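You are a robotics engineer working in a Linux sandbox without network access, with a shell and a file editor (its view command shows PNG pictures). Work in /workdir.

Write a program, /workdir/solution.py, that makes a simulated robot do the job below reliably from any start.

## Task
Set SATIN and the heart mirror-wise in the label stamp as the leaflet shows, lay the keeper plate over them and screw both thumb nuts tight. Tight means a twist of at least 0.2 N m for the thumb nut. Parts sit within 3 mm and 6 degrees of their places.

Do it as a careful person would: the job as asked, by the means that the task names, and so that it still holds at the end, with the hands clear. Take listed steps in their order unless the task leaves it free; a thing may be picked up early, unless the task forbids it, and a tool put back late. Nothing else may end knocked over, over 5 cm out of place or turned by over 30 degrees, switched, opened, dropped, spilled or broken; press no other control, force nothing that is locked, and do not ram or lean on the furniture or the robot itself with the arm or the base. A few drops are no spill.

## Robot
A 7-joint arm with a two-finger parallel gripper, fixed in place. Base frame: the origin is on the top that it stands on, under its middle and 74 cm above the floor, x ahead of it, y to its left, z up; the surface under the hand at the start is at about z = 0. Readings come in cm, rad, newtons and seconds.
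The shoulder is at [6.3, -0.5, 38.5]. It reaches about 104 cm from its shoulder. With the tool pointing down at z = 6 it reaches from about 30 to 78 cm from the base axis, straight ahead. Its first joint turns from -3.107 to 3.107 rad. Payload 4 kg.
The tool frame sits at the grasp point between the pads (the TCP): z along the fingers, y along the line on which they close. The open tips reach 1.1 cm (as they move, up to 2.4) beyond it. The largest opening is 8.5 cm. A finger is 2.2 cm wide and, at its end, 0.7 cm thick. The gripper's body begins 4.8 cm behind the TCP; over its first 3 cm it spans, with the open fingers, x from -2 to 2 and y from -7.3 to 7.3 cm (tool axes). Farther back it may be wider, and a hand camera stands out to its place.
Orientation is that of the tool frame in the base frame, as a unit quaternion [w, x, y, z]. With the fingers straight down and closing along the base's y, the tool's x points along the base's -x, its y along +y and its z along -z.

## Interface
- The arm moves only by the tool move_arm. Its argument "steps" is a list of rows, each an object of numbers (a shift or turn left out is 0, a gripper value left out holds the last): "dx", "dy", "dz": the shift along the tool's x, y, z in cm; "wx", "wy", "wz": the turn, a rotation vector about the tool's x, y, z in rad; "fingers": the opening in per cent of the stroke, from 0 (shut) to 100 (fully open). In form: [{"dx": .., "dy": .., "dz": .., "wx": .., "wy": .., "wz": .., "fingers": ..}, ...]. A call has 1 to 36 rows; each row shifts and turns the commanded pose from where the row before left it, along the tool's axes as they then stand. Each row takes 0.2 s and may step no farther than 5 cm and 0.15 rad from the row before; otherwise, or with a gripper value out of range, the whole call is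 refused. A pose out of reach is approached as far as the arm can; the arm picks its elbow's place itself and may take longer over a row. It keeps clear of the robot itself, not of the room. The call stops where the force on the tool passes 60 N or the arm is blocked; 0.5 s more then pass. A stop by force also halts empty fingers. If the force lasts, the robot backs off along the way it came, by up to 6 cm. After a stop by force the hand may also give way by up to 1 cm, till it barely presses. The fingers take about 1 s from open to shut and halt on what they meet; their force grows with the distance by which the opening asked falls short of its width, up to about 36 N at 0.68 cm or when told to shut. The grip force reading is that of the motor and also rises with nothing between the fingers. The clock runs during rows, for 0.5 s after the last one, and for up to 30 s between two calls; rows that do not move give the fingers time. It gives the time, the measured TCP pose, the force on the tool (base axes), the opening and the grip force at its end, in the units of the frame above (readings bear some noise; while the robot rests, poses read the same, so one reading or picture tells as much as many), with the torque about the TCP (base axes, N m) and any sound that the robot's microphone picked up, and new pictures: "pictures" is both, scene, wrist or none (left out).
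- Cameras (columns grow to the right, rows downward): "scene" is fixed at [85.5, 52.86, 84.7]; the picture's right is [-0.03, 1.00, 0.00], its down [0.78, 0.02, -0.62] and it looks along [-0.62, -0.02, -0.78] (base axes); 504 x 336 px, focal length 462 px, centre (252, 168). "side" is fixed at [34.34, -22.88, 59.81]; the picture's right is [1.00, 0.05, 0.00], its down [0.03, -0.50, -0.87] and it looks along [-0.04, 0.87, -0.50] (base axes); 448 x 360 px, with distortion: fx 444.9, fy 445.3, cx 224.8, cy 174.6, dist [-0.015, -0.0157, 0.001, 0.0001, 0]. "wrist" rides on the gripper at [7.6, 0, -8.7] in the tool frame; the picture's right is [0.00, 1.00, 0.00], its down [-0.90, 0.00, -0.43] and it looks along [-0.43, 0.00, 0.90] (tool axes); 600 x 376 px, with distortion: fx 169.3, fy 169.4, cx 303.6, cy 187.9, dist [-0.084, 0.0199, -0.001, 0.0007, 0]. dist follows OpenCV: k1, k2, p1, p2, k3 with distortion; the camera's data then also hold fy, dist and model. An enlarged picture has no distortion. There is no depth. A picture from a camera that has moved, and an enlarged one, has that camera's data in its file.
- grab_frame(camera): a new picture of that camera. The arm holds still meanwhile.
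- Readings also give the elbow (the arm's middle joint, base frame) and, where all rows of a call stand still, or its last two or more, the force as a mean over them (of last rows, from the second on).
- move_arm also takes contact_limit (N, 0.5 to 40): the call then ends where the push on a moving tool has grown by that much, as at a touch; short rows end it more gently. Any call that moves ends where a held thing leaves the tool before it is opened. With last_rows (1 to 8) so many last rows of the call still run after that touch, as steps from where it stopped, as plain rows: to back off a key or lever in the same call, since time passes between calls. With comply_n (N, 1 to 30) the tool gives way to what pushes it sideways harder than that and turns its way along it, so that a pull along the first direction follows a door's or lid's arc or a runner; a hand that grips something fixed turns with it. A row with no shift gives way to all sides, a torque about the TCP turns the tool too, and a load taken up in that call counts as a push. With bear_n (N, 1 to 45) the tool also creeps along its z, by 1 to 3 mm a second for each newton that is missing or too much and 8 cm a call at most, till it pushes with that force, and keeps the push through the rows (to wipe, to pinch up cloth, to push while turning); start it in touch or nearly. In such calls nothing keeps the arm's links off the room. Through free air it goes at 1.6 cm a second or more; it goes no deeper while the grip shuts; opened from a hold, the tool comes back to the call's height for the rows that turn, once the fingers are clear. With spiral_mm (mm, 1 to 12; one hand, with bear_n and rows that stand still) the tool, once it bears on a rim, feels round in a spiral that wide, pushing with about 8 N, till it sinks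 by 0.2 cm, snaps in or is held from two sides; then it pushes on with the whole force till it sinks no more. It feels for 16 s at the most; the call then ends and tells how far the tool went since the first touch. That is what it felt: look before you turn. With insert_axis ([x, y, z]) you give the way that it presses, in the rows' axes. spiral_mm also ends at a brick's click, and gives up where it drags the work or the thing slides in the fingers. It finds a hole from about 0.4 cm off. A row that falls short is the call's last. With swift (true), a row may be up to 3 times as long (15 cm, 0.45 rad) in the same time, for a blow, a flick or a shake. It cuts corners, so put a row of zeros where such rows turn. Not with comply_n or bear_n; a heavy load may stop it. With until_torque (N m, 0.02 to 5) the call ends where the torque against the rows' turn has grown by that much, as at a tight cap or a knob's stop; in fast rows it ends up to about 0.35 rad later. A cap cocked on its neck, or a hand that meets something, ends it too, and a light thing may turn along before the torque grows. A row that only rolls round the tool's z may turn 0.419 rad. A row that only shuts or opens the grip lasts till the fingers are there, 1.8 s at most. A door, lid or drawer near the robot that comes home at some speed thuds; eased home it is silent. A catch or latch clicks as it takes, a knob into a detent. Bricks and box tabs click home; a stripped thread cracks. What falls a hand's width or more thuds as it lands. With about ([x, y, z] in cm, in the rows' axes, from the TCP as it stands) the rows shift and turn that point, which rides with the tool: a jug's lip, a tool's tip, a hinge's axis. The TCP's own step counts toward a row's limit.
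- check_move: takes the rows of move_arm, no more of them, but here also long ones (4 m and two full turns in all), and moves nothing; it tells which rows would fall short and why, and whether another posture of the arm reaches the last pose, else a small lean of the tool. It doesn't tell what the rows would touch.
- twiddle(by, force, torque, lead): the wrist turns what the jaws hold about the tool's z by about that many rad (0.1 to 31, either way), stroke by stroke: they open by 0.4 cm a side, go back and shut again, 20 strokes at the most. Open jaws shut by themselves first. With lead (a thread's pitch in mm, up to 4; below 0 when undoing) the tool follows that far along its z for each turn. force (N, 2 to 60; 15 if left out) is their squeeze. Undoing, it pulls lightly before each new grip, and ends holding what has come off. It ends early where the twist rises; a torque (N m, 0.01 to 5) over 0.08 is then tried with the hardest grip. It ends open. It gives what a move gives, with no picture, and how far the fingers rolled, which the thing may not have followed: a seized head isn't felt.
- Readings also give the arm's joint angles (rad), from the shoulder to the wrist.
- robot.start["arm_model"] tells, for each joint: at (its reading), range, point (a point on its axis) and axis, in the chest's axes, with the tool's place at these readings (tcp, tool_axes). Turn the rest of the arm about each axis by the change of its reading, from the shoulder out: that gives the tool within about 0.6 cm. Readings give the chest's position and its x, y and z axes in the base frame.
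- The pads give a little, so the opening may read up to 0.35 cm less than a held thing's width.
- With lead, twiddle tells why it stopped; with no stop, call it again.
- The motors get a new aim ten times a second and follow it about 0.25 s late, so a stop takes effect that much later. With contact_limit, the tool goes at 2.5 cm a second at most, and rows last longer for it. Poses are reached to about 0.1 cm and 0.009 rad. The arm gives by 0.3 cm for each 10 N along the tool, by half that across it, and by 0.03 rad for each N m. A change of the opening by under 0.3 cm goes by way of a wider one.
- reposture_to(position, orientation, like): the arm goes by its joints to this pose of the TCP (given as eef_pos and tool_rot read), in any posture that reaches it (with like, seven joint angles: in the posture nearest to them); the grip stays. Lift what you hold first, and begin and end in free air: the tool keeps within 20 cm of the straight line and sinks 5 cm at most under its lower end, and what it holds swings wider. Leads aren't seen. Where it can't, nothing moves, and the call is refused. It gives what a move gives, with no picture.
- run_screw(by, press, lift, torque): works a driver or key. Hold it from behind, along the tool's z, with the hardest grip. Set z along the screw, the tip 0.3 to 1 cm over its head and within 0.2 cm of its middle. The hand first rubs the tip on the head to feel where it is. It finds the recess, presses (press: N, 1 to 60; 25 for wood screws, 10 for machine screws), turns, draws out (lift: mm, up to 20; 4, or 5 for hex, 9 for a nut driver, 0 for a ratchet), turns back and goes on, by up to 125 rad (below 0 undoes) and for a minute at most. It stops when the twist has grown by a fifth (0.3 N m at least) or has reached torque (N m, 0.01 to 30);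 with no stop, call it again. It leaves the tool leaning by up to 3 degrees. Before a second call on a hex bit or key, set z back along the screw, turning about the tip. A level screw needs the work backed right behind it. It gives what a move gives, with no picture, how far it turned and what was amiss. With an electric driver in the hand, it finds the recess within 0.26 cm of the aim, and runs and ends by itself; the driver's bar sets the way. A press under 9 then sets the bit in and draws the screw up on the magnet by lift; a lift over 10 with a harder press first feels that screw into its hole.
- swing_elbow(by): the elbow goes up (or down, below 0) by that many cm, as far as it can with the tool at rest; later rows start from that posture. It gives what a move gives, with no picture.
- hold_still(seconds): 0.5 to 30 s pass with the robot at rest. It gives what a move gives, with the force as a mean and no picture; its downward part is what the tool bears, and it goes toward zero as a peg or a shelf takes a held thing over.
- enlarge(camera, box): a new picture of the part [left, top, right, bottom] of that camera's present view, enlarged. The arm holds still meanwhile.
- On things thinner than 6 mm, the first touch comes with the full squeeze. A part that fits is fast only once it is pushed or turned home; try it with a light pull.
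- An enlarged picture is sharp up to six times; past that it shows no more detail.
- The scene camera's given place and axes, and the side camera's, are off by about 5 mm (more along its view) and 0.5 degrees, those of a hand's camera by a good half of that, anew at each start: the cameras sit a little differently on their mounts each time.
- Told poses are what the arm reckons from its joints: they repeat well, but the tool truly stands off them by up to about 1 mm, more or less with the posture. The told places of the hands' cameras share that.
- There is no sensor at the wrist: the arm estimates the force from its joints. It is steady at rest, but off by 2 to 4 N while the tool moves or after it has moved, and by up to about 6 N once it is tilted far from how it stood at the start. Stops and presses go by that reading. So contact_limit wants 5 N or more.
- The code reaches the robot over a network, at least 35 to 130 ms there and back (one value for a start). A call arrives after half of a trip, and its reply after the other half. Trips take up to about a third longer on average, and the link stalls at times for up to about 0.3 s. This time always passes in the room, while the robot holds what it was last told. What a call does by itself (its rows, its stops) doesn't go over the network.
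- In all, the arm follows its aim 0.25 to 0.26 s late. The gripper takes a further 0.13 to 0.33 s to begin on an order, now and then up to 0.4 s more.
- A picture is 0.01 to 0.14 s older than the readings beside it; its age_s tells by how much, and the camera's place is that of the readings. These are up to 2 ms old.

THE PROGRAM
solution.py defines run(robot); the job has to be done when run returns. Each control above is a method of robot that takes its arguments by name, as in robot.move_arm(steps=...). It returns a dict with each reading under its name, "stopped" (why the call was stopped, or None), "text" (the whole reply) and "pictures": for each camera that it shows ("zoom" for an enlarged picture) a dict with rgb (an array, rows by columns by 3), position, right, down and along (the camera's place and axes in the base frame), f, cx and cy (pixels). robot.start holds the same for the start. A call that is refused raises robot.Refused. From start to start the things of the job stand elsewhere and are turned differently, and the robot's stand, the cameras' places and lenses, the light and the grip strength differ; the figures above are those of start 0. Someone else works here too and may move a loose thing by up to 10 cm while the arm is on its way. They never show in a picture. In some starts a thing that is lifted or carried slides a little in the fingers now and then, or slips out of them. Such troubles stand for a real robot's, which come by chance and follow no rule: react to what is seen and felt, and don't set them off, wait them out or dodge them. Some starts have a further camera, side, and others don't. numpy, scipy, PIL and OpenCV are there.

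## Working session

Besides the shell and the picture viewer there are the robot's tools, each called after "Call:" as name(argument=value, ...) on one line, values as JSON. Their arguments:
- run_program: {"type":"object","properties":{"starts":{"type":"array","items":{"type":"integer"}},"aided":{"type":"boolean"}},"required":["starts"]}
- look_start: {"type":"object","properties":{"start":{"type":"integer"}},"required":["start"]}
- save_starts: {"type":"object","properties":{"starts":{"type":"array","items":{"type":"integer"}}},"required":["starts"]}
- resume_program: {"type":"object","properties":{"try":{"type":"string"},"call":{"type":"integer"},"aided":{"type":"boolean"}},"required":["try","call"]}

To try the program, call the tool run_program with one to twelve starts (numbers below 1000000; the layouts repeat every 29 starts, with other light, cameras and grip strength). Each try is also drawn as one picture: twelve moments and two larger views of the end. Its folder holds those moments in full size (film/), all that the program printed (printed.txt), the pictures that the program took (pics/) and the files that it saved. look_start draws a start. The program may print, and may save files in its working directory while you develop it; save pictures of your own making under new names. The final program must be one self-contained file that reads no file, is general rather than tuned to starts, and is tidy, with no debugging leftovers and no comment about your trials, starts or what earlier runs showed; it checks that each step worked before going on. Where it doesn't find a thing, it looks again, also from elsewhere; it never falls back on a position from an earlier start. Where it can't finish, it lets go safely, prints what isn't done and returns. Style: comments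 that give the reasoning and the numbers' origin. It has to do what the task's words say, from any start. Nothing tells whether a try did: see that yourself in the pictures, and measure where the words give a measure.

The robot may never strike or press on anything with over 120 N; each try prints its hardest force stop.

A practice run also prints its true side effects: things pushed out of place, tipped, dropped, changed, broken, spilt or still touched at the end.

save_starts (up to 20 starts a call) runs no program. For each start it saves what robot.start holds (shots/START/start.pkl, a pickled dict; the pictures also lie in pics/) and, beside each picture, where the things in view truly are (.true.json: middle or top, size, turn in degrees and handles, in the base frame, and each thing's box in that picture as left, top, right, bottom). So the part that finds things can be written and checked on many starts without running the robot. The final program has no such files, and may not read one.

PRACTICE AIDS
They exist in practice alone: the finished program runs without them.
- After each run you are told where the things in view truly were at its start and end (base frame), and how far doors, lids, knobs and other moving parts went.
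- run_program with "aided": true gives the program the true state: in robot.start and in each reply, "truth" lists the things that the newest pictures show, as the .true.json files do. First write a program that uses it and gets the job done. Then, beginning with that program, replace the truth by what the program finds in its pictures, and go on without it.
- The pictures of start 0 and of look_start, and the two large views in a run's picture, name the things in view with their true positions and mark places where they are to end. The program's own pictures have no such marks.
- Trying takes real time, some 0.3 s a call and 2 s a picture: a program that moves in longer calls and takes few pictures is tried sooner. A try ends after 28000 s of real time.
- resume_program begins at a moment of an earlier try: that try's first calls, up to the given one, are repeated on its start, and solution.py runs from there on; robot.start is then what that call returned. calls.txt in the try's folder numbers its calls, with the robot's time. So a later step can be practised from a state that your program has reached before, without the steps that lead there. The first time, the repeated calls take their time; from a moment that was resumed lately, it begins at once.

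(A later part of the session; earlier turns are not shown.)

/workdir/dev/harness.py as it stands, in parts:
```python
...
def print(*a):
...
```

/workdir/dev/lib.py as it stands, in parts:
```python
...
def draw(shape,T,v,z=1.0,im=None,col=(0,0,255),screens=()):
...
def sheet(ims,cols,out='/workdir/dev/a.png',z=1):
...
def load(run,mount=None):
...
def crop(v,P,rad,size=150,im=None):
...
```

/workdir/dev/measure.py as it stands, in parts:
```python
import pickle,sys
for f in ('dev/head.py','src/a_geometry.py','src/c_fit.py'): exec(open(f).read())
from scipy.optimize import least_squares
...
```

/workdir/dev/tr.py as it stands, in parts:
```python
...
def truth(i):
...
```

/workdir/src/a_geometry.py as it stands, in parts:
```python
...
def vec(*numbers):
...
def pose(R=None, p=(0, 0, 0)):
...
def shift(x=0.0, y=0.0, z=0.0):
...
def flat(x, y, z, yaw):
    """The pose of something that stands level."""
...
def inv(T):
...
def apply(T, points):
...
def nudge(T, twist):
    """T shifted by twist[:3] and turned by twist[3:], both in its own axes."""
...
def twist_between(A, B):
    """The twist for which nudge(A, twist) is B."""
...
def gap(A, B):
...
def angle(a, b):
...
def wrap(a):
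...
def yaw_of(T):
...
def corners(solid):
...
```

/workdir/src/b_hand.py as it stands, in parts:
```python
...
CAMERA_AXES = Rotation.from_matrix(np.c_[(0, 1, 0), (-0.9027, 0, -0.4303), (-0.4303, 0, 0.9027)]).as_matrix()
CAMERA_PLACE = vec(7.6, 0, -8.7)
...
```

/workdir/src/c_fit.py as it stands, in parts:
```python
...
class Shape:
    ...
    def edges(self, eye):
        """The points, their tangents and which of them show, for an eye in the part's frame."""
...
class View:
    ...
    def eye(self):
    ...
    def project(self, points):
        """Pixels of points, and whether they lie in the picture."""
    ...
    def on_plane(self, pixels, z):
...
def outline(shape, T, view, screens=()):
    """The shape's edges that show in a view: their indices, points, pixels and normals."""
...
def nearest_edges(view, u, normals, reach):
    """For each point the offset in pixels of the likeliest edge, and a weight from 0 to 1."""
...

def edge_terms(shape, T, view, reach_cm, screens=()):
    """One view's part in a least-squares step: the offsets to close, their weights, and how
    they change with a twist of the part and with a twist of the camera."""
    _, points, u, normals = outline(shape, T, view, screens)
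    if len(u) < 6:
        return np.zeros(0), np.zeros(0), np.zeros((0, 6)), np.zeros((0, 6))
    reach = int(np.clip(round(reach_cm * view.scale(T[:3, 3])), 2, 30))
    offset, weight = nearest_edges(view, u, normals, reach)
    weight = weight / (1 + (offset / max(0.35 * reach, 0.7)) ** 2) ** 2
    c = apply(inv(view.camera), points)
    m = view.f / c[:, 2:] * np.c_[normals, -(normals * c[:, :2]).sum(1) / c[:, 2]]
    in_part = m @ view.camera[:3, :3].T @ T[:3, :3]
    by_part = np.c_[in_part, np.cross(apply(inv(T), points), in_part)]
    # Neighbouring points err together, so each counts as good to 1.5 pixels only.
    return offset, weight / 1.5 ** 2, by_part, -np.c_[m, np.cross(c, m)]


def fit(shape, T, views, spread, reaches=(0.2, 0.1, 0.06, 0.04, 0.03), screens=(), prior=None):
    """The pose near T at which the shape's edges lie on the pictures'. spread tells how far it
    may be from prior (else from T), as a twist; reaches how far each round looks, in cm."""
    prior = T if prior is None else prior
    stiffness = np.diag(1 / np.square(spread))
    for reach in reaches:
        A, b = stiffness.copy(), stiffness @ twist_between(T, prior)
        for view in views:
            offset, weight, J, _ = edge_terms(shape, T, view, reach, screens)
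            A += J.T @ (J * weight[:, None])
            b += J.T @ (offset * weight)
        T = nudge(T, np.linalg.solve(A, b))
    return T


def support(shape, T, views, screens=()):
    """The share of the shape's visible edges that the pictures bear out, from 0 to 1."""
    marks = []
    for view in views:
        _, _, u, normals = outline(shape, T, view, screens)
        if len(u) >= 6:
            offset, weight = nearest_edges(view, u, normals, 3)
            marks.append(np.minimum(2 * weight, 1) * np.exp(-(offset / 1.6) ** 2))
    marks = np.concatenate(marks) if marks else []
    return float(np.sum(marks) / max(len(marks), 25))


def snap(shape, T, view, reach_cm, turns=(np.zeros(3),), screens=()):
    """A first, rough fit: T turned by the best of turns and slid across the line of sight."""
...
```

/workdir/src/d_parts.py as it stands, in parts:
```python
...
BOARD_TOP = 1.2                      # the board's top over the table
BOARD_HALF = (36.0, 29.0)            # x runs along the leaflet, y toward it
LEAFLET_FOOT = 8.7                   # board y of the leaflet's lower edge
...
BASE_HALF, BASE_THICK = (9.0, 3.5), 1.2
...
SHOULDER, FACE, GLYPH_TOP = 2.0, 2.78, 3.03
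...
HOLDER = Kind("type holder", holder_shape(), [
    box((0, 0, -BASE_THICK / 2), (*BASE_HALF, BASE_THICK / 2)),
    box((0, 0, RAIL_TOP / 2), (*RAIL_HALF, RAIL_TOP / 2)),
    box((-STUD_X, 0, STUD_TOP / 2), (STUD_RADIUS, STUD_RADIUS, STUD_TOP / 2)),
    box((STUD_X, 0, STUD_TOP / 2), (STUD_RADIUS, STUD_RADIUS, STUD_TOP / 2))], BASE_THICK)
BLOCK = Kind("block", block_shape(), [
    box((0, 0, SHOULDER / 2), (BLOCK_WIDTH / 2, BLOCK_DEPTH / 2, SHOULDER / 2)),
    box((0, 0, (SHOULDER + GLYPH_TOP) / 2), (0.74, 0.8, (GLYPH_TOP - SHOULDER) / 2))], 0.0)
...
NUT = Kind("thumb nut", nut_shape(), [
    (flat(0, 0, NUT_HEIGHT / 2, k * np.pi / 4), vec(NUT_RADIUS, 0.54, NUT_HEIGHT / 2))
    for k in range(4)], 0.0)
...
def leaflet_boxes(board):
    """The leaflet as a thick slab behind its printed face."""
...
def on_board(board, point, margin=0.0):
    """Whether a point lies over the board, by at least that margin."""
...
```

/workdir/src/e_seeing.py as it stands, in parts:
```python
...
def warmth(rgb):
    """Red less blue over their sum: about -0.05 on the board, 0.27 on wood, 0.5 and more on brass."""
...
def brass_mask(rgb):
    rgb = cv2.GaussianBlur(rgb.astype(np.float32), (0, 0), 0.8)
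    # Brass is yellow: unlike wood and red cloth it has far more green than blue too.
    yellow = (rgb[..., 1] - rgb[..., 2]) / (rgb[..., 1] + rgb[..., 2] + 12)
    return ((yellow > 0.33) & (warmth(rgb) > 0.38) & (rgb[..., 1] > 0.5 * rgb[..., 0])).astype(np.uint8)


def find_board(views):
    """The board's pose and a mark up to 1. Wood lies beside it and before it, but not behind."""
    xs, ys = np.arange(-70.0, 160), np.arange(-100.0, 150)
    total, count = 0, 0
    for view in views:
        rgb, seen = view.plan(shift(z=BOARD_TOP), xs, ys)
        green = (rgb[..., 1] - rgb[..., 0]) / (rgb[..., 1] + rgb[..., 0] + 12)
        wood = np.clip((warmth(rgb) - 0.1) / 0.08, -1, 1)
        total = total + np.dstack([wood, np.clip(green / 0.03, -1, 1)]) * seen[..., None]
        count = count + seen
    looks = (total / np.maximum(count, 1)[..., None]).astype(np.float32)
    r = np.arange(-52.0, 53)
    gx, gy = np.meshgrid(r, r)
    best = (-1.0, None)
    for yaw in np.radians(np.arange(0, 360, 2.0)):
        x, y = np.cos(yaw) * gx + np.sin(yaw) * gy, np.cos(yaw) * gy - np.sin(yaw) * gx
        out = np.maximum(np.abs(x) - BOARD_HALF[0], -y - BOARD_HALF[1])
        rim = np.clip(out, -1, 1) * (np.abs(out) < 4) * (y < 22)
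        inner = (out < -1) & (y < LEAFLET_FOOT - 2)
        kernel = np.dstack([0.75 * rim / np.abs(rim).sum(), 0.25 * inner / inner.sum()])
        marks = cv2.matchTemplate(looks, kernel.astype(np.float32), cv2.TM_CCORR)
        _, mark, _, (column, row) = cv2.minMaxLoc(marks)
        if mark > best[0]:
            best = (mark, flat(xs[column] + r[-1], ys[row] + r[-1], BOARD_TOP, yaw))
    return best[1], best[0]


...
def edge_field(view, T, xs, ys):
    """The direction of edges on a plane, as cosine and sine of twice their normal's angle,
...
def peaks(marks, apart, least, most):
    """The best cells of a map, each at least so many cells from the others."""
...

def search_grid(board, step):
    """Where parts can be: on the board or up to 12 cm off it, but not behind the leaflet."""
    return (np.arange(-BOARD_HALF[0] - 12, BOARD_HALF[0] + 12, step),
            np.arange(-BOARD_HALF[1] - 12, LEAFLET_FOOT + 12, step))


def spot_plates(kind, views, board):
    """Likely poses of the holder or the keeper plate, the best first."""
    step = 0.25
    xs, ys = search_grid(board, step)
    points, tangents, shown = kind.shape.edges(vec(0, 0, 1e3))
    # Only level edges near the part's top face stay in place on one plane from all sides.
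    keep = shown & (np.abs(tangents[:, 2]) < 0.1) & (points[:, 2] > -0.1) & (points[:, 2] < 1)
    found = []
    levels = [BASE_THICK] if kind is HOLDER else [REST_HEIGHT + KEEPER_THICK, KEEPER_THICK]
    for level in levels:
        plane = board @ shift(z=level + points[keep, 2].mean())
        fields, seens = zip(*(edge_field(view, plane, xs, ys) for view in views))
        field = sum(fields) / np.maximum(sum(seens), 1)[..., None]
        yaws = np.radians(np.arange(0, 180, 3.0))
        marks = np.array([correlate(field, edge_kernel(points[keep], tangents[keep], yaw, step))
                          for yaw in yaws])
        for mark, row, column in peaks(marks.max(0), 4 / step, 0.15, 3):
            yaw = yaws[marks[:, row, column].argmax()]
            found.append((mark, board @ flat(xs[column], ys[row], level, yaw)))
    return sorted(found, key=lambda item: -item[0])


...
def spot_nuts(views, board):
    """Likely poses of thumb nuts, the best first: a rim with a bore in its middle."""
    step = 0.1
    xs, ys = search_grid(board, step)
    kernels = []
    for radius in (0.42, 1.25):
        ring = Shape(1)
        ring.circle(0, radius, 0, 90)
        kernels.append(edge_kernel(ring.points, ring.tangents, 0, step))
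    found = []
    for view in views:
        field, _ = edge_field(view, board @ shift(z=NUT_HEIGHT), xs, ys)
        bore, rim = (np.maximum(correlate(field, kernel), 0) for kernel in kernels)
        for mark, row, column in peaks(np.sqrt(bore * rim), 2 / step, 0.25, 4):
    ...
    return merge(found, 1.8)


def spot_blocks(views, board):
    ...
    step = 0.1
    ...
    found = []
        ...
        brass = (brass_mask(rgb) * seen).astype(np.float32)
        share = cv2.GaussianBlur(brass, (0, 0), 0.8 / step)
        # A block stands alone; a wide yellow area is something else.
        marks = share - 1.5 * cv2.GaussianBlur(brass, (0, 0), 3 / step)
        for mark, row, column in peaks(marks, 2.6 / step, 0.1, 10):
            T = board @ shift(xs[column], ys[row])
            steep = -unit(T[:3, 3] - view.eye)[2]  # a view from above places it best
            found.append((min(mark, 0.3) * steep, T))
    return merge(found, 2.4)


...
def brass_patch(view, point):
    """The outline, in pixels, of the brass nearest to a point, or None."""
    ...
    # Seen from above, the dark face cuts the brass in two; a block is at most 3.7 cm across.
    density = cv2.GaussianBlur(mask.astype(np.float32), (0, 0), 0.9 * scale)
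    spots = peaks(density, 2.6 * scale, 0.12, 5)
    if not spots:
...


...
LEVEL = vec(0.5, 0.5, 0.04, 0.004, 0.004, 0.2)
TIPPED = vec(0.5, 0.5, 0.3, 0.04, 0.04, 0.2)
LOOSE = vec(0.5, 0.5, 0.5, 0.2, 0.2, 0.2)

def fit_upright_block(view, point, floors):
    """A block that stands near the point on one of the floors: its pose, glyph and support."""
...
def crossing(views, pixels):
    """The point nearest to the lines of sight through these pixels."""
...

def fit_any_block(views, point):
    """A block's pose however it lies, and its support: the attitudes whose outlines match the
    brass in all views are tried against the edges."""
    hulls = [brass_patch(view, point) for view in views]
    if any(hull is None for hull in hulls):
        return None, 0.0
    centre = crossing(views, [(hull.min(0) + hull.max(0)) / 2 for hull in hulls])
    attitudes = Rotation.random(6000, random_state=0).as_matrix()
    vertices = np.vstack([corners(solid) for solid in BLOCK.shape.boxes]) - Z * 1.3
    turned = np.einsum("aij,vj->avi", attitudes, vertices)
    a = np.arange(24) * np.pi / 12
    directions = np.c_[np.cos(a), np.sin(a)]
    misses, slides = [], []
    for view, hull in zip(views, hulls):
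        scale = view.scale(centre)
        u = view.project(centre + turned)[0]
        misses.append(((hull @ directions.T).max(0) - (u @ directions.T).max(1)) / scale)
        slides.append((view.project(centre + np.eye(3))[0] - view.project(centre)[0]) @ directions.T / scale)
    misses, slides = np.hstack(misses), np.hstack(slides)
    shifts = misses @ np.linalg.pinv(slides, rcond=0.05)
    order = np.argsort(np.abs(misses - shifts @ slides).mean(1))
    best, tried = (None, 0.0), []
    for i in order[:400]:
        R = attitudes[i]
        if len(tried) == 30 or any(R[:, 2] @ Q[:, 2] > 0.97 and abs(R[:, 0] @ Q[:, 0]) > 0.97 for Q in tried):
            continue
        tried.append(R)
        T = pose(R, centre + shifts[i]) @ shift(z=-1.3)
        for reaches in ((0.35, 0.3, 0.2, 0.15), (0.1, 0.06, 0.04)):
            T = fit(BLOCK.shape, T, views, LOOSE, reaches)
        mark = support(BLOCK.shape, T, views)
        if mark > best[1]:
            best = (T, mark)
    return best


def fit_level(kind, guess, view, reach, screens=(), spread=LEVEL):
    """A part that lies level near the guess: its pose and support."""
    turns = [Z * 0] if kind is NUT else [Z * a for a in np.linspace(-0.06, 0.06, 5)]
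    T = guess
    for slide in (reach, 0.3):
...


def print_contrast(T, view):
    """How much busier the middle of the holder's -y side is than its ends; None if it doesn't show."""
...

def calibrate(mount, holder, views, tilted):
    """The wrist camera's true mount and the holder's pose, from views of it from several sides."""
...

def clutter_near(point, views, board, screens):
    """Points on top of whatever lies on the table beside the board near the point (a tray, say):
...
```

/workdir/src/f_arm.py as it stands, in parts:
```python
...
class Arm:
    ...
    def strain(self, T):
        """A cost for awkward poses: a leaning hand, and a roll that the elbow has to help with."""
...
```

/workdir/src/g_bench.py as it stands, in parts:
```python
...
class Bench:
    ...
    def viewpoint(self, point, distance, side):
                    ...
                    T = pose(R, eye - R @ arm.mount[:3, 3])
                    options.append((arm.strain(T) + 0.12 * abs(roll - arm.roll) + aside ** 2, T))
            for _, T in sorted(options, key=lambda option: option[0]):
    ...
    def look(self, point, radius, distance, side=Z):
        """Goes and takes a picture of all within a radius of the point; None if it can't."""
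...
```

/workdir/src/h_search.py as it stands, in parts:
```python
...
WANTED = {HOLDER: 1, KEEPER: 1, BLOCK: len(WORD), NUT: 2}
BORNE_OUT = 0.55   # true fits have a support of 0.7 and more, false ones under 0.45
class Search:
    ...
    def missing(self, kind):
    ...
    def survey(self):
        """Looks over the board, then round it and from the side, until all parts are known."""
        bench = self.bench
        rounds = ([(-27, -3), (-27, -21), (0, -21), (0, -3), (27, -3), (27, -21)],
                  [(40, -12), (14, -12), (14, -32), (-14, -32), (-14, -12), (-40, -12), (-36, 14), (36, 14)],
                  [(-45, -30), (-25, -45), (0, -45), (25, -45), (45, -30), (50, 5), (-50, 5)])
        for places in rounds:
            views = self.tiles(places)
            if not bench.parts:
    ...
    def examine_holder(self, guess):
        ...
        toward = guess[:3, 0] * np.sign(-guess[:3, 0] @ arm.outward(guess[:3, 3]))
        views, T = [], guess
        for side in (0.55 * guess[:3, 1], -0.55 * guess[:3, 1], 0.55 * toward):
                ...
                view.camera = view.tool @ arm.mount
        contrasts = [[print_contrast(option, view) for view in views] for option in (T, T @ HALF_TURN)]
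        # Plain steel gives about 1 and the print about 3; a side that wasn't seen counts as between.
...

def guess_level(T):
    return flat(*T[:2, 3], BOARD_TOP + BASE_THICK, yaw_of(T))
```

```bash
cd /workdir; python3 - <<'E'
s=open('src/e_seeing.py').read()
a=s.index('def fit_level');b=s.index('def print_contrast')
s=s[:a]+'''def fit_level(kind, guess, view, reach, screens=(), spread=LEVEL, rises=(0.0,)):
    """A part that lies level within reach of the guess: its pose and support. Where the part's
    or the camera's height is in doubt, each of rises is tried."""
    turns = [Z * 0] if kind is NUT else [Z * a for a in np.linspace(-0.06, 0.06, 5)]
    best = (guess, 0.0)
    for rise in rises:
        T = guess
        for slide in (reach, 0.3):
            T = snap(kind.shape, T, view, slide, turns, screens)
            # The slide was across the line of sight; follow that line back to the part's level.
            ray = T[:3, 3] - view.eye
            T = pose(p=ray * (guess[2, 3] + rise - T[2, 3]) / ray[2]) @ T
        T = fit(kind.shape, T, [view], spread, (0.3, 0.2, 0.15, 0.1, 0.06, 0.05), screens)
        best = max(best, (T, support(kind.shape, T, [view], screens)), key=lambda found: found[1])
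    return best


'''+s[b:]
a=s.index('def calibrate');b=s.index('def clutter_near')
s=s[:a]+'''def calibrate(mount, views, seen, tilted):
    """The wrist camera's true mount and the holder's pose, from views of it from several sides
    and the poses at which they show it."""
    # The camera is off by about 3 mm (more along its view) and 0.3 degrees. The holder's height
    # is known from the board's, unless it tilts over the rim.
    give = (0.12, 0.03) if tilted else (0.04, 0.002)
    spread = np.r_[0.3, 0.3, 0.6, [0.005] * 3, 2, 2, give[0], give[1], give[1], 0.2]
    stiffness = np.diag(1 / spread ** 2)
    mount0 = mount
    holder = holder0 = flat(*seen[0][:2, 3], BOARD_TOP + BASE_THICK, yaw_of(seen[0]))
    for _ in range(4):
        A = stiffness.copy()
        b = stiffness @ np.r_[twist_between(mount, mount0), twist_between(holder, holder0)]
        for view, T in zip(views, seen):
            # Each view fixes the holder relative to the camera, the better the more edges it has;
            # but the arm itself stands off its readings by up to 1 mm.
            _, weight, J, _ = edge_terms(HOLDER.shape, T, view, 0.05)
            sure = J.T @ (J * weight[:, None]) + 1e-6 * np.eye(6)
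            sure = np.linalg.inv(np.linalg.inv(sure) + np.diag(np.r_[[0.04] * 3, [0.003] * 3] ** 2))
            relative = inv(view.camera) @ T

            def miss(step):
                return twist_between(view.tool @ nudge(mount, step[:6]) @ relative, nudge(holder, step[6:]))

            now = miss(np.zeros(12))
            J = np.array([(miss(1e-4 * e) - now) / 1e-4 for e in np.eye(12)]).T
            A, b = A + J.T @ sure @ J, b - J.T @ sure @ now
        step = np.linalg.solve(A, b)
        mount, holder = nudge(mount, step[:6]), nudge(holder, step[6:])
    return mount, holder


'''+s[b:]
s=s.replace("TIPPED = vec(0.5, 0.5, 0.3, 0.04, 0.04, 0.2)","TIPPED = vec(0.5, 0.5, 0.4, 0.012, 0.012, 0.2)")
# brass
s=s.replace('''    return ((yellow > 0.33) & (warmth(rgb) > 0.38) & (rgb[..., 1] > 0.5 * rgb[..., 0])).astype(np.uint8)''',
'''    plain = (yellow > 0.33) & (warmth(rgb) > 0.38) & (rgb[..., 1] > 0.5 * rgb[..., 0])
    # A face that mirrors the light is paler, with its red cut off at the top of the range.
    glaring = (yellow > 0.22) & (rgb[..., 1] > 0.8 * rgb[..., 0]) & (rgb[..., 0] > 225)
    return (plain | glaring).astype(np.uint8)''')
s=s.replace('''def search_grid(board, step):
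    """Where parts can be: on the board or up to 12 cm off it, but not behind the leaflet."""
    return (np.arange(-BOARD_HALF[0] - 12, BOARD_HALF[0] + 12, step),
            np.arange(-BOARD_HALF[1] - 12, LEAFLET_FOOT + 12, step))
''','''def search_grid(board, views, step):
    """The board's x and y over the area within 24 cm of the views' middles."""
    middles = apply(inv(board), [view.on_plane((view.width / 2, view.height / 2), BOARD_TOP)[0] for view in views])
    return (np.arange(middles[:, i].min() - 24, middles[:, i].max() + 24, step) for i in (0, 1))
''')
s=s.replace('''    step = 0.25
    xs, ys = search_grid(board, step)''','''    step = 0.25
    xs, ys = search_grid(board, views, step)''')
s=s.replace('''    step = 0.1
    xs, ys = search_grid(board, step)
    kernels = []''','''    step = 0.12
    kernels = []''')
s=s.replace('''    for view in views:
        field, _ = edge_field(''','''    for view in views:
        xs, ys = search_grid(board, [view], step)
        field, _ = edge_field(''')
s=s.replace('''    step = 0.1
    xs, ys = search_grid(board, step)
    found = []
    for view in views:
''','''    step = 0.12
    found = []
    for view in views:
        xs, ys = search_grid(board, [view], step)
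''')
s=s.replace('''        share = cv2.GaussianBlur(brass, (0, 0), 0.8 / step)
        # A block stands alone; a wide yellow area is something else.
        marks = share - 1.5 * cv2.GaussianBlur(brass, (0, 0), 3 / step)
        for mark, row, column in peaks(marks, 2.6 / step, 0.1, 10):''','''        share = cv2.GaussianBlur(brass, (0, 0), 1 / step)
        # A block stands alone; a wide yellow area is something else. From straight above only
        # its two shoulders are brass, which gives a mark of about 0.08.
        marks = share - 1.5 * cv2.GaussianBlur(brass, (0, 0), 3 / step)
        for mark, row, column in peaks(marks, 2.6 / step, 0.03, 10):''')
s=s.replace("found.append((min(mark, 0.3) * steep, T))","found.append((min(mark, 0.08) * steep, T))")
s=s.replace('''    density = cv2.GaussianBlur(mask.astype(np.float32), (0, 0), 0.9 * scale)
    spots = peaks(density, 2.6 * scale, 0.12, 5)''','''    density = cv2.GaussianBlur(mask.astype(np.float32), (0, 0), 1.1 * scale)
    spots = peaks(density, 2.6 * scale, 0.04, 5)''')
open('src/e_seeing.py','w').write(s)

s=open('src/h_search.py').read()
a=s.index("        views, T = [], guess");b=s.index("        contrasts = ")
s=s[:a]+'''        views, seen = [], []
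        for side in (guess[:3, 1], -guess[:3, 1], toward)[:2 if self.calibrated else 3]:
            view = bench.look(guess[:3, 3], 9, 22, Z + 0.5 * side)
            if view is None:
                continue
            rises = (0,) if self.calibrated else (-0.6, -0.2, 0.2, 0.6, 1.0)
            T, mark = fit_level(HOLDER, guess, view, 2.0, spread=TIPPED, rises=rises)
            if mark > BORNE_OUT - 0.1:
                views.append(view)
                seen.append(fit(HOLDER.shape, T, [view], LOOSE, (0.1, 0.06, 0.05)))
            elif not views:
                return None
        if len(views) < 2:
            return None
        tilted = not on_board(bench.board, apply(seen[0], HOLDER.hull)).all()
        mount, T = calibrate(arm.mount, views, seen, tilted)
        if not self.calibrated:
            arm.mount, self.calibrated = mount, True
        for view in views:
            view.camera = view.tool @ mount
'''+s[b:]
s=s[:s.index('def guess_level')]
s=s.replace('''        bench = self.bench
        for kind in WANTED:
            if not self.missing(kind):
                continue''','''        bench = self.bench
        for view in views:
            view.screens += leaflet_boxes(bench.board)  # it shows pictures of the parts
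        for kind in WANTED:
            if not views or not self.missing(kind):
                continue''')
open('src/h_search.py','w').write(s)

s=open('src/g_bench.py').read()
s=s.replace('''                    options.append((arm.strain(T) + 0.12 * abs(roll - arm.roll) + aside ** 2, T))''','''                    # From the side, the point is best seen with the camera on that side of the hand.
                    askew = np.hypot(*side[:2]) * angle(R[:, 0], side * (1, 1, 0))
                    options.append((arm.strain(T) + 0.12 * abs(roll - arm.roll) + aside ** 2 + askew, T))''')
open('src/g_bench.py','w').write(s)
E
cat > /tmp/c.py <<'E'
exec(open('/workdir/dev/lib.py').read())
M=pose(CAMERA_AXES,CAMERA_PLACE);out={}
for st in (0,1,4,5,10,12,13,18,20,23,25,26):
    V=load(f'009_start{st}',M)[6:9];t=truth(st)['type holder'];H=flat(*t['centre'][:2],2.4,np.radians(t['yaw']));t0=time.time()
    F=[fit_level(HOLDER,H@shift(.3,.3),v,2,spread=TIPPED,rises=(-0.6, -0.2, 0.2, 0.6, 1.0)) for v in V]
    seen=[fit(HOLDER.shape,T,[v],LOOSE,(0.1,0.06,0.05)) for (T,m),v in zip(F,V)]
    m,T=calibrate(M,V,seen,t['tilt']>0);out[st]=m
    print(st,[round(f[1],2) for f in F],twist_between(M,m),twist_between(H,T),[round(gap(v.tool@m@inv(v.camera)@s,T),2) for v,s in zip(V,seen)],round(time.time()-t0,1))
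pickle.dump(out,open('/tmp/mounts.pkl','wb'))
E
python3 /tmp/c.py
```

```text
0 [0.8, 0.73, 0.83] [-0.287 -0.2   -0.316  0.004  0.005  0.003] [-0.087 -0.028 -0.002 -0.001 -0.     0.003] [0.03, 0.04, 0.06] 1.9
1 [0.8, 0.78, 0.82] [ 0.1    0.052 -0.372  0.     0.003 -0.004] [-0.051 -0.047  0.039  0.002  0.017  0.002] [0.05, 0.05, 0.06] 1.8
4 [0.77, 0.76, 0.74] [-0.16   0.088 -0.428  0.005  0.004  0.003] [-0.052  0.05  -0.002  0.001  0.    -0.005] [0.07, 0.09, 0.05] 1.8
5 [0.76, 0.78, 0.85] [ 0.218 -0.047  0.019  0.004 -0.003 -0.002] [-0.03  -0.078  0.011 -0.001  0.001 -0.001] [0.08, 0.04, 0.11] 1.8
10 [0.77, 0.78, 0.84] [ 0.037 -0.025 -0.051  0.006 -0.002  0.004] [ 0.134 -0.01   0.012  0.001 -0.002  0.001] [0.06, 0.09, 0.16] 1.7
12 [0.8, 0.77, 0.77] [ 0.409 -0.132  0.055 -0.003 -0.005  0.001] [ 0.147 -0.003  0.004  0.    -0.001  0.004] [0.04, 0.04, 0.05] 1.7
13 [0.79, 0.83, 0.8] [-0.074 -0.31   0.284  0.002 -0.001  0.005] [ 0.026 -0.067  0.067 -0.    -0.001 -0.009] [0.14, 0.14, 0.13] 1.7
18 [0.77, 0.8, 0.83] [-0.032 -0.09   0.77  -0.002 -0.     0.002] [ 0.086  0.105  0.02  -0.001 -0.001  0.001] [0.07, 0.09, 0.06] 1.8
20 [0.75, 0.68, 0.78] [-0.162 -0.248  0.627  0.005  0.002  0.004] [-0.007  0.044  0.006 -0.001  0.001 -0.002] [0.11, 0.03, 0.09] 1.8
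23 [0.75, 0.79, 0.83] [ 0.208 -0.172  0.255  0.005  0.    -0.001] [-0.051  0.004  0.007  0.001  0.002 -0.009] [0.01, 0.04, 0.08] 1.7
25 [0.73, 0.72, 0.82] [-0.231 -0.191  0.36  -0.003  0.005  0.001] [ 0.015 -0.017  0.098 -0.     0.016 -0.007] [0.08, 0.06, 0.21] 1.7
26 [0.66, 0.62, 0.82] [-0.188 -0.384  0.512  0.007 -0.002 -0.003] [-0.075 -0.124  0.012  0.001 -0.    -0.001] [0.05, 0.02, 0.05] 1.7
```

```bash
cd /workdir; python3 - <<'E'
s=open('src/e_seeing.py').read()
a=s.index('def fit_any_block');b=s.index('def fit_level')
s=s[:a]+'''def fit_any_block(views, point):
    """A block's pose however it lies, and its support: the attitudes whose outlines match the
    brass in all views are tried against the edges."""
    hulls = [brass_patch(view, point) for view in views]
    if any(hull is None for hull in hulls):
        return None, 0.0
    centre = crossing(views, [(hull.min(0) + hull.max(0)) / 2 for hull in hulls])
    attitudes = Rotation.random(12000, random_state=0).as_matrix()
    vertices = np.vstack([corners(solid) for solid in BLOCK.shape.boxes])
    turned = np.einsum("aij,vj->avi", attitudes, vertices - Z * 1.2)
    a = np.arange(24) * np.pi / 12
    directions = np.c_[np.cos(a), np.sin(a)]
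    misses, slides = [], []
    for view, hull in zip(views, hulls):
        scale = view.scale(centre)
        # The head's face is black: a corner of it shows as brass only beside a visible side.
        eye = (view.eye - centre) @ attitudes
        brass = (vertices[:, 2] < FACE - 0.1) | (eye[:, None, :2] * np.sign(vertices[:, :2]) > 1.5).any(2)
        reach = np.where(brass[..., None], view.project(centre + turned)[0] @ directions.T, -1e6).max(1)
        misses.append(((hull @ directions.T).max(0) - reach) / scale)
        slides.append((view.project(centre + np.eye(3))[0] - view.project(centre)[0]) @ directions.T / scale)
    misses, slides = np.hstack(misses), np.hstack(slides)
    shifts = misses @ np.linalg.pinv(slides, rcond=0.05)
    order = np.argsort(np.abs(misses - shifts @ slides).mean(1))
    best, tried = (None, 0.0), []
    for i in order[:600]:
        R = attitudes[i]
        if len(tried) == 30 or any(R[:, 2] @ Q[:, 2] > 0.97 and abs(R[:, 0] @ Q[:, 0]) > 0.97 for Q in tried):
            continue
        tried.append(R)
        T = pose(R, centre + shifts[i]) @ shift(z=-1.2)
        T = fit(BLOCK.shape, T, views, LOOSE, (0.35, 0.3, 0.2, 0.15, 0.1))
        # The views disagree by up to 1 mm, so each is judged on its own.
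        mark = np.mean([support(BLOCK.shape, fit(BLOCK.shape, T, [view], NEAR, (0.15, 0.1, 0.06)), [view])
                        for view in views])
        if mark > best[1]:
            best = (T, float(mark))
    return best


'''+s[b:]
s=s.replace("LOOSE = vec(","NEAR = vec(0.1, 0.1, 0.1, 0.01, 0.01, 0.01)\nLOOSE = vec(")
open('src/e_seeing.py','w').write(s)
E
cat > /tmp/c.py <<'E'
exec(open('/workdir/dev/lib.py').read())
Ms=pickle.load(open('/tmp/mounts.pkl','rb'));ims=[]
for st in Ms:
    V=load(f'009_start{st}',Ms[st]);res=[];seen=set()
    for k,v in enumerate(V):
        for t in v.truth:
            c=np.array(t['centre'])
            if 'block' in t['name'] and v.scale(c)>35 and np.linalg.norm(v.project(c)[0]-(300,188))<80 and t['name'] not in seen:
                seen.add(t['name']);t0=time.time()
                T,g,m=fit_upright_block(v,c+(.5,-.5,0),[1.2])
                if t['tilt']<10:
                    res.append(f"{t['name'].split()[-2][0]}>{g} {m:.2f} "+(f"{np.linalg.norm(T[:2,3]-c[:2]):.2f} {np.degrees(wrap(yaw_of(T)-np.radians(t['yaw']))):.0f}" if g else ''))
                else:
                    T,m2=fit_any_block(V[k:k+3],c);print('  tipped',st,t['name'],t['tilt'],'upr',m,'any',round(m2,2),None if T is None else (round(np.degrees(angle(T[:3,2],Z))),apply(T,BLOCK.middle)-c),round(time.time()-t0,1))
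                    ims+=[crop(w,c,3,200,draw(BLOCK.shape,T,w)) for w in V[k:k+3]]
    print(st,' | '.join(res))
sheet(ims,6)
E
python3 /tmp/c.py
```

```text
0 h>heart 0.89 0.14 -0 | t>T 0.87 0.12 0 | s>S 0.90 0.17 -0 | a>A 0.85 0.07 1 | i>I 0.88 0.15 -180 | n>N 0.92 0.07 0
1 n>N 0.89 0.13 -180 | s>S 0.82 0.20 -0 | h>heart 0.93 0.15 0 | a>A 0.83 0.13 -1 | t>T 0.91 0.10 -0 | i>I 0.75 0.14 -179
4 s>S 0.77 0.08 -0 | h>heart 0.84 0.10 0 | n>N 0.89 0.12 -0 | i>I 0.71 0.11 -1 | t>T 0.93 0.11 0 | a>A 0.85 0.08 -0
  tipped 5 letter t block 80 upr 0.0 any 0.75 (82, array([ 0.051,  0.112, -0.234])) 1.0
5 s>S 0.91 0.15 0 | h>heart 0.88 0.11 -0 | i>I 0.88 0.10 0 | a>A 0.90 0.10 -0 | n>N 0.83 0.07 180
  tipped 10 letter a block 58 upr 0.0 any 0.58 (59, array([ 0.12 ,  0.009, -0.367])) 1.0
10 t>T 0.90 0.16 -0 | i>I 0.94 0.15 -0 | h>heart 0.90 0.14 0 | s>S 0.89 0.13 -180 | n>N 0.96 0.14 0
12 t>T 0.80 0.03 0 | n>N 0.73 0.04 -180 | s>S 0.71 0.06 179 | a>A 0.83 0.10 0 | h>heart 0.90 0.13 -0 | i>I 0.70 0.15 -180
  tipped 13 heart block 66 upr 0.0 any 0.61 (72, array([ 0.077, -0.141, -0.116])) 1.0
13 t>T 0.93 0.04 -1 | n>N 0.91 0.04 -1 | i>I 0.69 0.04 -1 | a>A 0.93 0.05 -0 | s>S 0.91 0.05 -0
  tipped 18 heart block 68 upr 0.0 any 0.62 (68, array([ 0.116, -0.022, -0.199])) 1.0
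18 i>I 0.85 0.05 180 | a>A 0.79 0.03 -0 | t>T 0.88 0.05 1 | s>S 0.79 0.01 -0 | n>N 0.82 0.04 -180
20 s>S 0.79 0.14 -1 | a>A 0.82 0.08 -1 | i>I 0.93 0.13 -0 | n>N 0.88 0.10 -1 | h>heart 0.91 0.07 -0 | t>T 0.85 0.10 0
  tipped 23 heart block 68 upr 0.0 any 0.56 (65, array([ 0.121, -0.013,  0.027])) 1.1
23 n>N 0.88 0.05 180 | t>T 0.89 0.06 -1 | a>A 0.88 0.10 -0 | s>S 0.95 0.12 180 | i>I 0.88 0.02 -180
  tipped 25 letter s block 70 upr 0.0 any 0.48 (72, array([ 0.058, -0.111, -0.032])) 1.1
  tipped 25 heart block 71 upr 0.0 any 0.64 (71, array([-0.049,  0.05 , -0.155])) 1.1
25 a>A 0.74 0.13 -1 | n>N 0.86 0.07 -0 | t>T 0.91 0.12 0 | i>I 0.84 0.10 0
26 t>T 0.87 0.12 0 | n>N 0.76 0.09 0 | s>S 0.94 0.11 -180 | a>A 0.91 0.09 0 | h>heart 0.95 0.08 0 | i>I 0.93 0.02 180
```

View /workdir/dev/a.png

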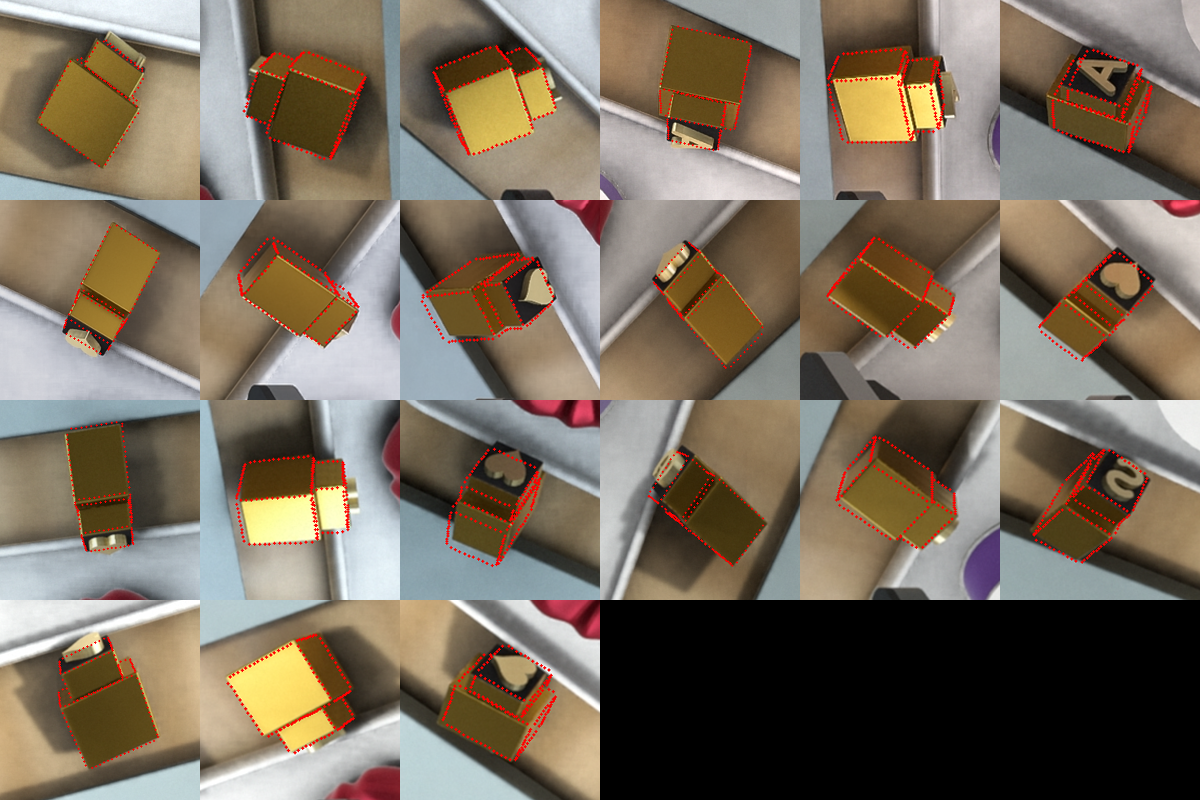

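```bash
cd /workdir; python3 - <<'E'
s=open('src/c_fit.py').read()
a=s.index('def edge_terms');b=s.index('def support')
s=s[:a]+'''def edge_terms(shape, T, view, reach_cm, screens=()):
    """One view's part in a least-squares step: the offsets to close, their weights, and how
    they change with a twist of the part."""
    _, points, u, normals = outline(shape, T, view, screens)
    if len(u) < 6:
        return np.zeros(0), np.zeros(0), np.zeros((0, 6))
    reach = int(np.clip(round(reach_cm * view.scale(T[:3, 3])), 2, 30))
    offset, weight = nearest_edges(view, u, normals, reach)
    weight = weight / (1 + (offset / max(0.35 * reach, 0.7)) ** 2) ** 2
    c = apply(inv(view.camera), points)
    m = view.f / c[:, 2:] * np.c_[normals, -(normals * c[:, :2]).sum(1) / c[:, 2]]
    m = m @ view.camera[:3, :3].T @ T[:3, :3]
    # Neighbouring points err together, so each counts as good to 1.5 pixels only.
    return offset, weight / 1.5 ** 2, np.c_[m, np.cross(apply(inv(T), points), m)]


def fit(shape, T, views, spread, reaches=(0.2, 0.1, 0.06, 0.04, 0.03), screens=(), prior=None, slack=1e-4):
    """The pose near T at which the shape's edges lie on the pictures'. spread tells how far it
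    may be from prior (else from T), as a twist; reaches how far each round looks, and slack how
    far the views may disagree with each other, both in cm."""
    prior = T if prior is None else prior
    slides = np.zeros((len(views), 3))
    stiffness = np.diag(1 / np.square(np.r_[spread, [slack] * slides.size]))
    for reach in reaches:
        A, b = stiffness.copy(), stiffness @ np.r_[twist_between(T, prior), -slides.ravel()]
        for i, view in enumerate(views):
            offset, weight, J = edge_terms(shape, T @ shift(*slides[i]), view, reach, screens)
            J = np.hstack([J] + [J[:, :3] * (k == i) for k in range(len(views))])
            A += J.T @ (J * weight[:, None])
            b += J.T @ (offset * weight)
        step = np.linalg.solve(A, b)
        T, slides = nudge(T, step[:6]), slides + step[6:].reshape(-1, 3)
    return T


'''+s[b:]
open('src/c_fit.py','w').write(s)
s=open('src/e_seeing.py').read()
s=s.replace("_, weight, J, _ = edge_terms","_, weight, J = edge_terms")
s=s.replace('''        T = fit(BLOCK.shape, T, views, LOOSE, (0.35, 0.3, 0.2, 0.15, 0.1))
        # The views disagree by up to 1 mm, so each is judged on its own.
        mark = np.mean([support(BLOCK.shape, fit(BLOCK.shape, T, [view], NEAR, (0.15, 0.1, 0.06)), [view])
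''','''        # The views disagree by a millimetre or two, so each is judged on its own.
        T = fit(BLOCK.shape, T, views, LOOSE, (0.4, 0.35, 0.3, 0.2, 0.15, 0.1, 0.06), slack=0.15)
        mark = np.mean([support(BLOCK.shape, fit(BLOCK.shape, T, [view], NEAR, (0.3, 0.2, 0.1, 0.06)), [view])
''')
s=s.replace("NEAR = vec(0.1, 0.1, 0.1, 0.01, 0.01, 0.01)","NEAR = vec(0.15, 0.15, 0.15, 0.005, 0.005, 0.005)")
open('src/e_seeing.py','w').write(s)
E
python3 /tmp/c.py | grep tipped
cat > /tmp/d.py <<'E'
exec(open('/workdir/dev/lib.py').read())
Ms=pickle.load(open('/tmp/mounts.pkl','rb'));ims=[]
for st in Ms:
    V=load(f'009_start{st}',Ms[st]);seen=set();res=[]
    for k,v in enumerate(V):
        for t in v.truth:
            c=np.array(t['centre'])
            if 'nut' in t['name'] and v.scale(c)>35 and np.linalg.norm(v.project(c)[0]-(300,188))<80 and c[0] not in seen:
                seen.add(c[0]);T,m=fit_level(NUT,shift(c[0]+.4,c[1]-.4,1.2),v,1.5);res.append(f'{m:.2f} {np.round(T[:2,3]-c[:2],2)}')
                ims.append(crop(v,c,1.8,200,draw(NUT.shape,T,v)))
    print(st,res)
sheet(ims[:18],6)
E
python3 /tmp/d.py
```

```text
  tipped 5 letter t block 80 upr 0.0 any 0.83 (79, array([ 0.073,  0.07 , -0.322])) 1.4
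  tipped 10 letter a block 58 upr 0.0 any 0.83 (58, array([ 0.017, -0.04 , -0.235])) 1.4
  tipped 13 heart block 66 upr 0.0 any 0.81 (66, array([-0.011, -0.12 , -0.243])) 1.3
  tipped 18 heart block 68 upr 0.0 any 0.74 (68, array([ 0.116, -0.04 , -0.285])) 1.2
  tipped 23 heart block 68 upr 0.0 any 0.65 (67, array([ 0.146,  0.042, -0.199])) 1.2
  tipped 25 letter s block 70 upr 0.0 any 0.76 (71, array([ 0.032, -0.073, -0.066])) 1.2
  tipped 25 heart block 71 upr 0.0 any 0.8 (72, array([-0.006, -0.02 , -0.117])) 1.2
0 ['0.73 [ 0.06 -0.08]', '0.74 [ 0.09 -0.02]']
1 ['0.83 [0.02 0.08]', '0.80 [0.13 0.13]']
4 ['0.65 [-0.12  0.03]', '0.68 [-0.02 -0.04]']
5 ['0.68 [0.03 0.15]', '0.79 [0.07 0.17]']
10 ['0.71 [-0.05  0.14]', '0.69 [-0.05  0.19]']
12 ['0.61 [-0.01 -0.03]', '0.56 [0.09 0.05]']
13 ['0.76 [0.03 0.04]', '0.41 [ 0.11 -0.02]']
18 ['0.63 [-0.03  0.1 ]', '0.60 [-0.02  0.02]']
20 ['0.50 [0.   0.04]', '0.53 [0.02 0.07]']
23 ['0.55 [-0.04  0.03]', '0.58 [0.03 0.11]']
25 ['0.74 [-0.02  0.12]', '0.59 [0.09 0.05]']
26 ['0.62 [-0.09  0.03]', '0.61 [-0.12  0.03]']
```

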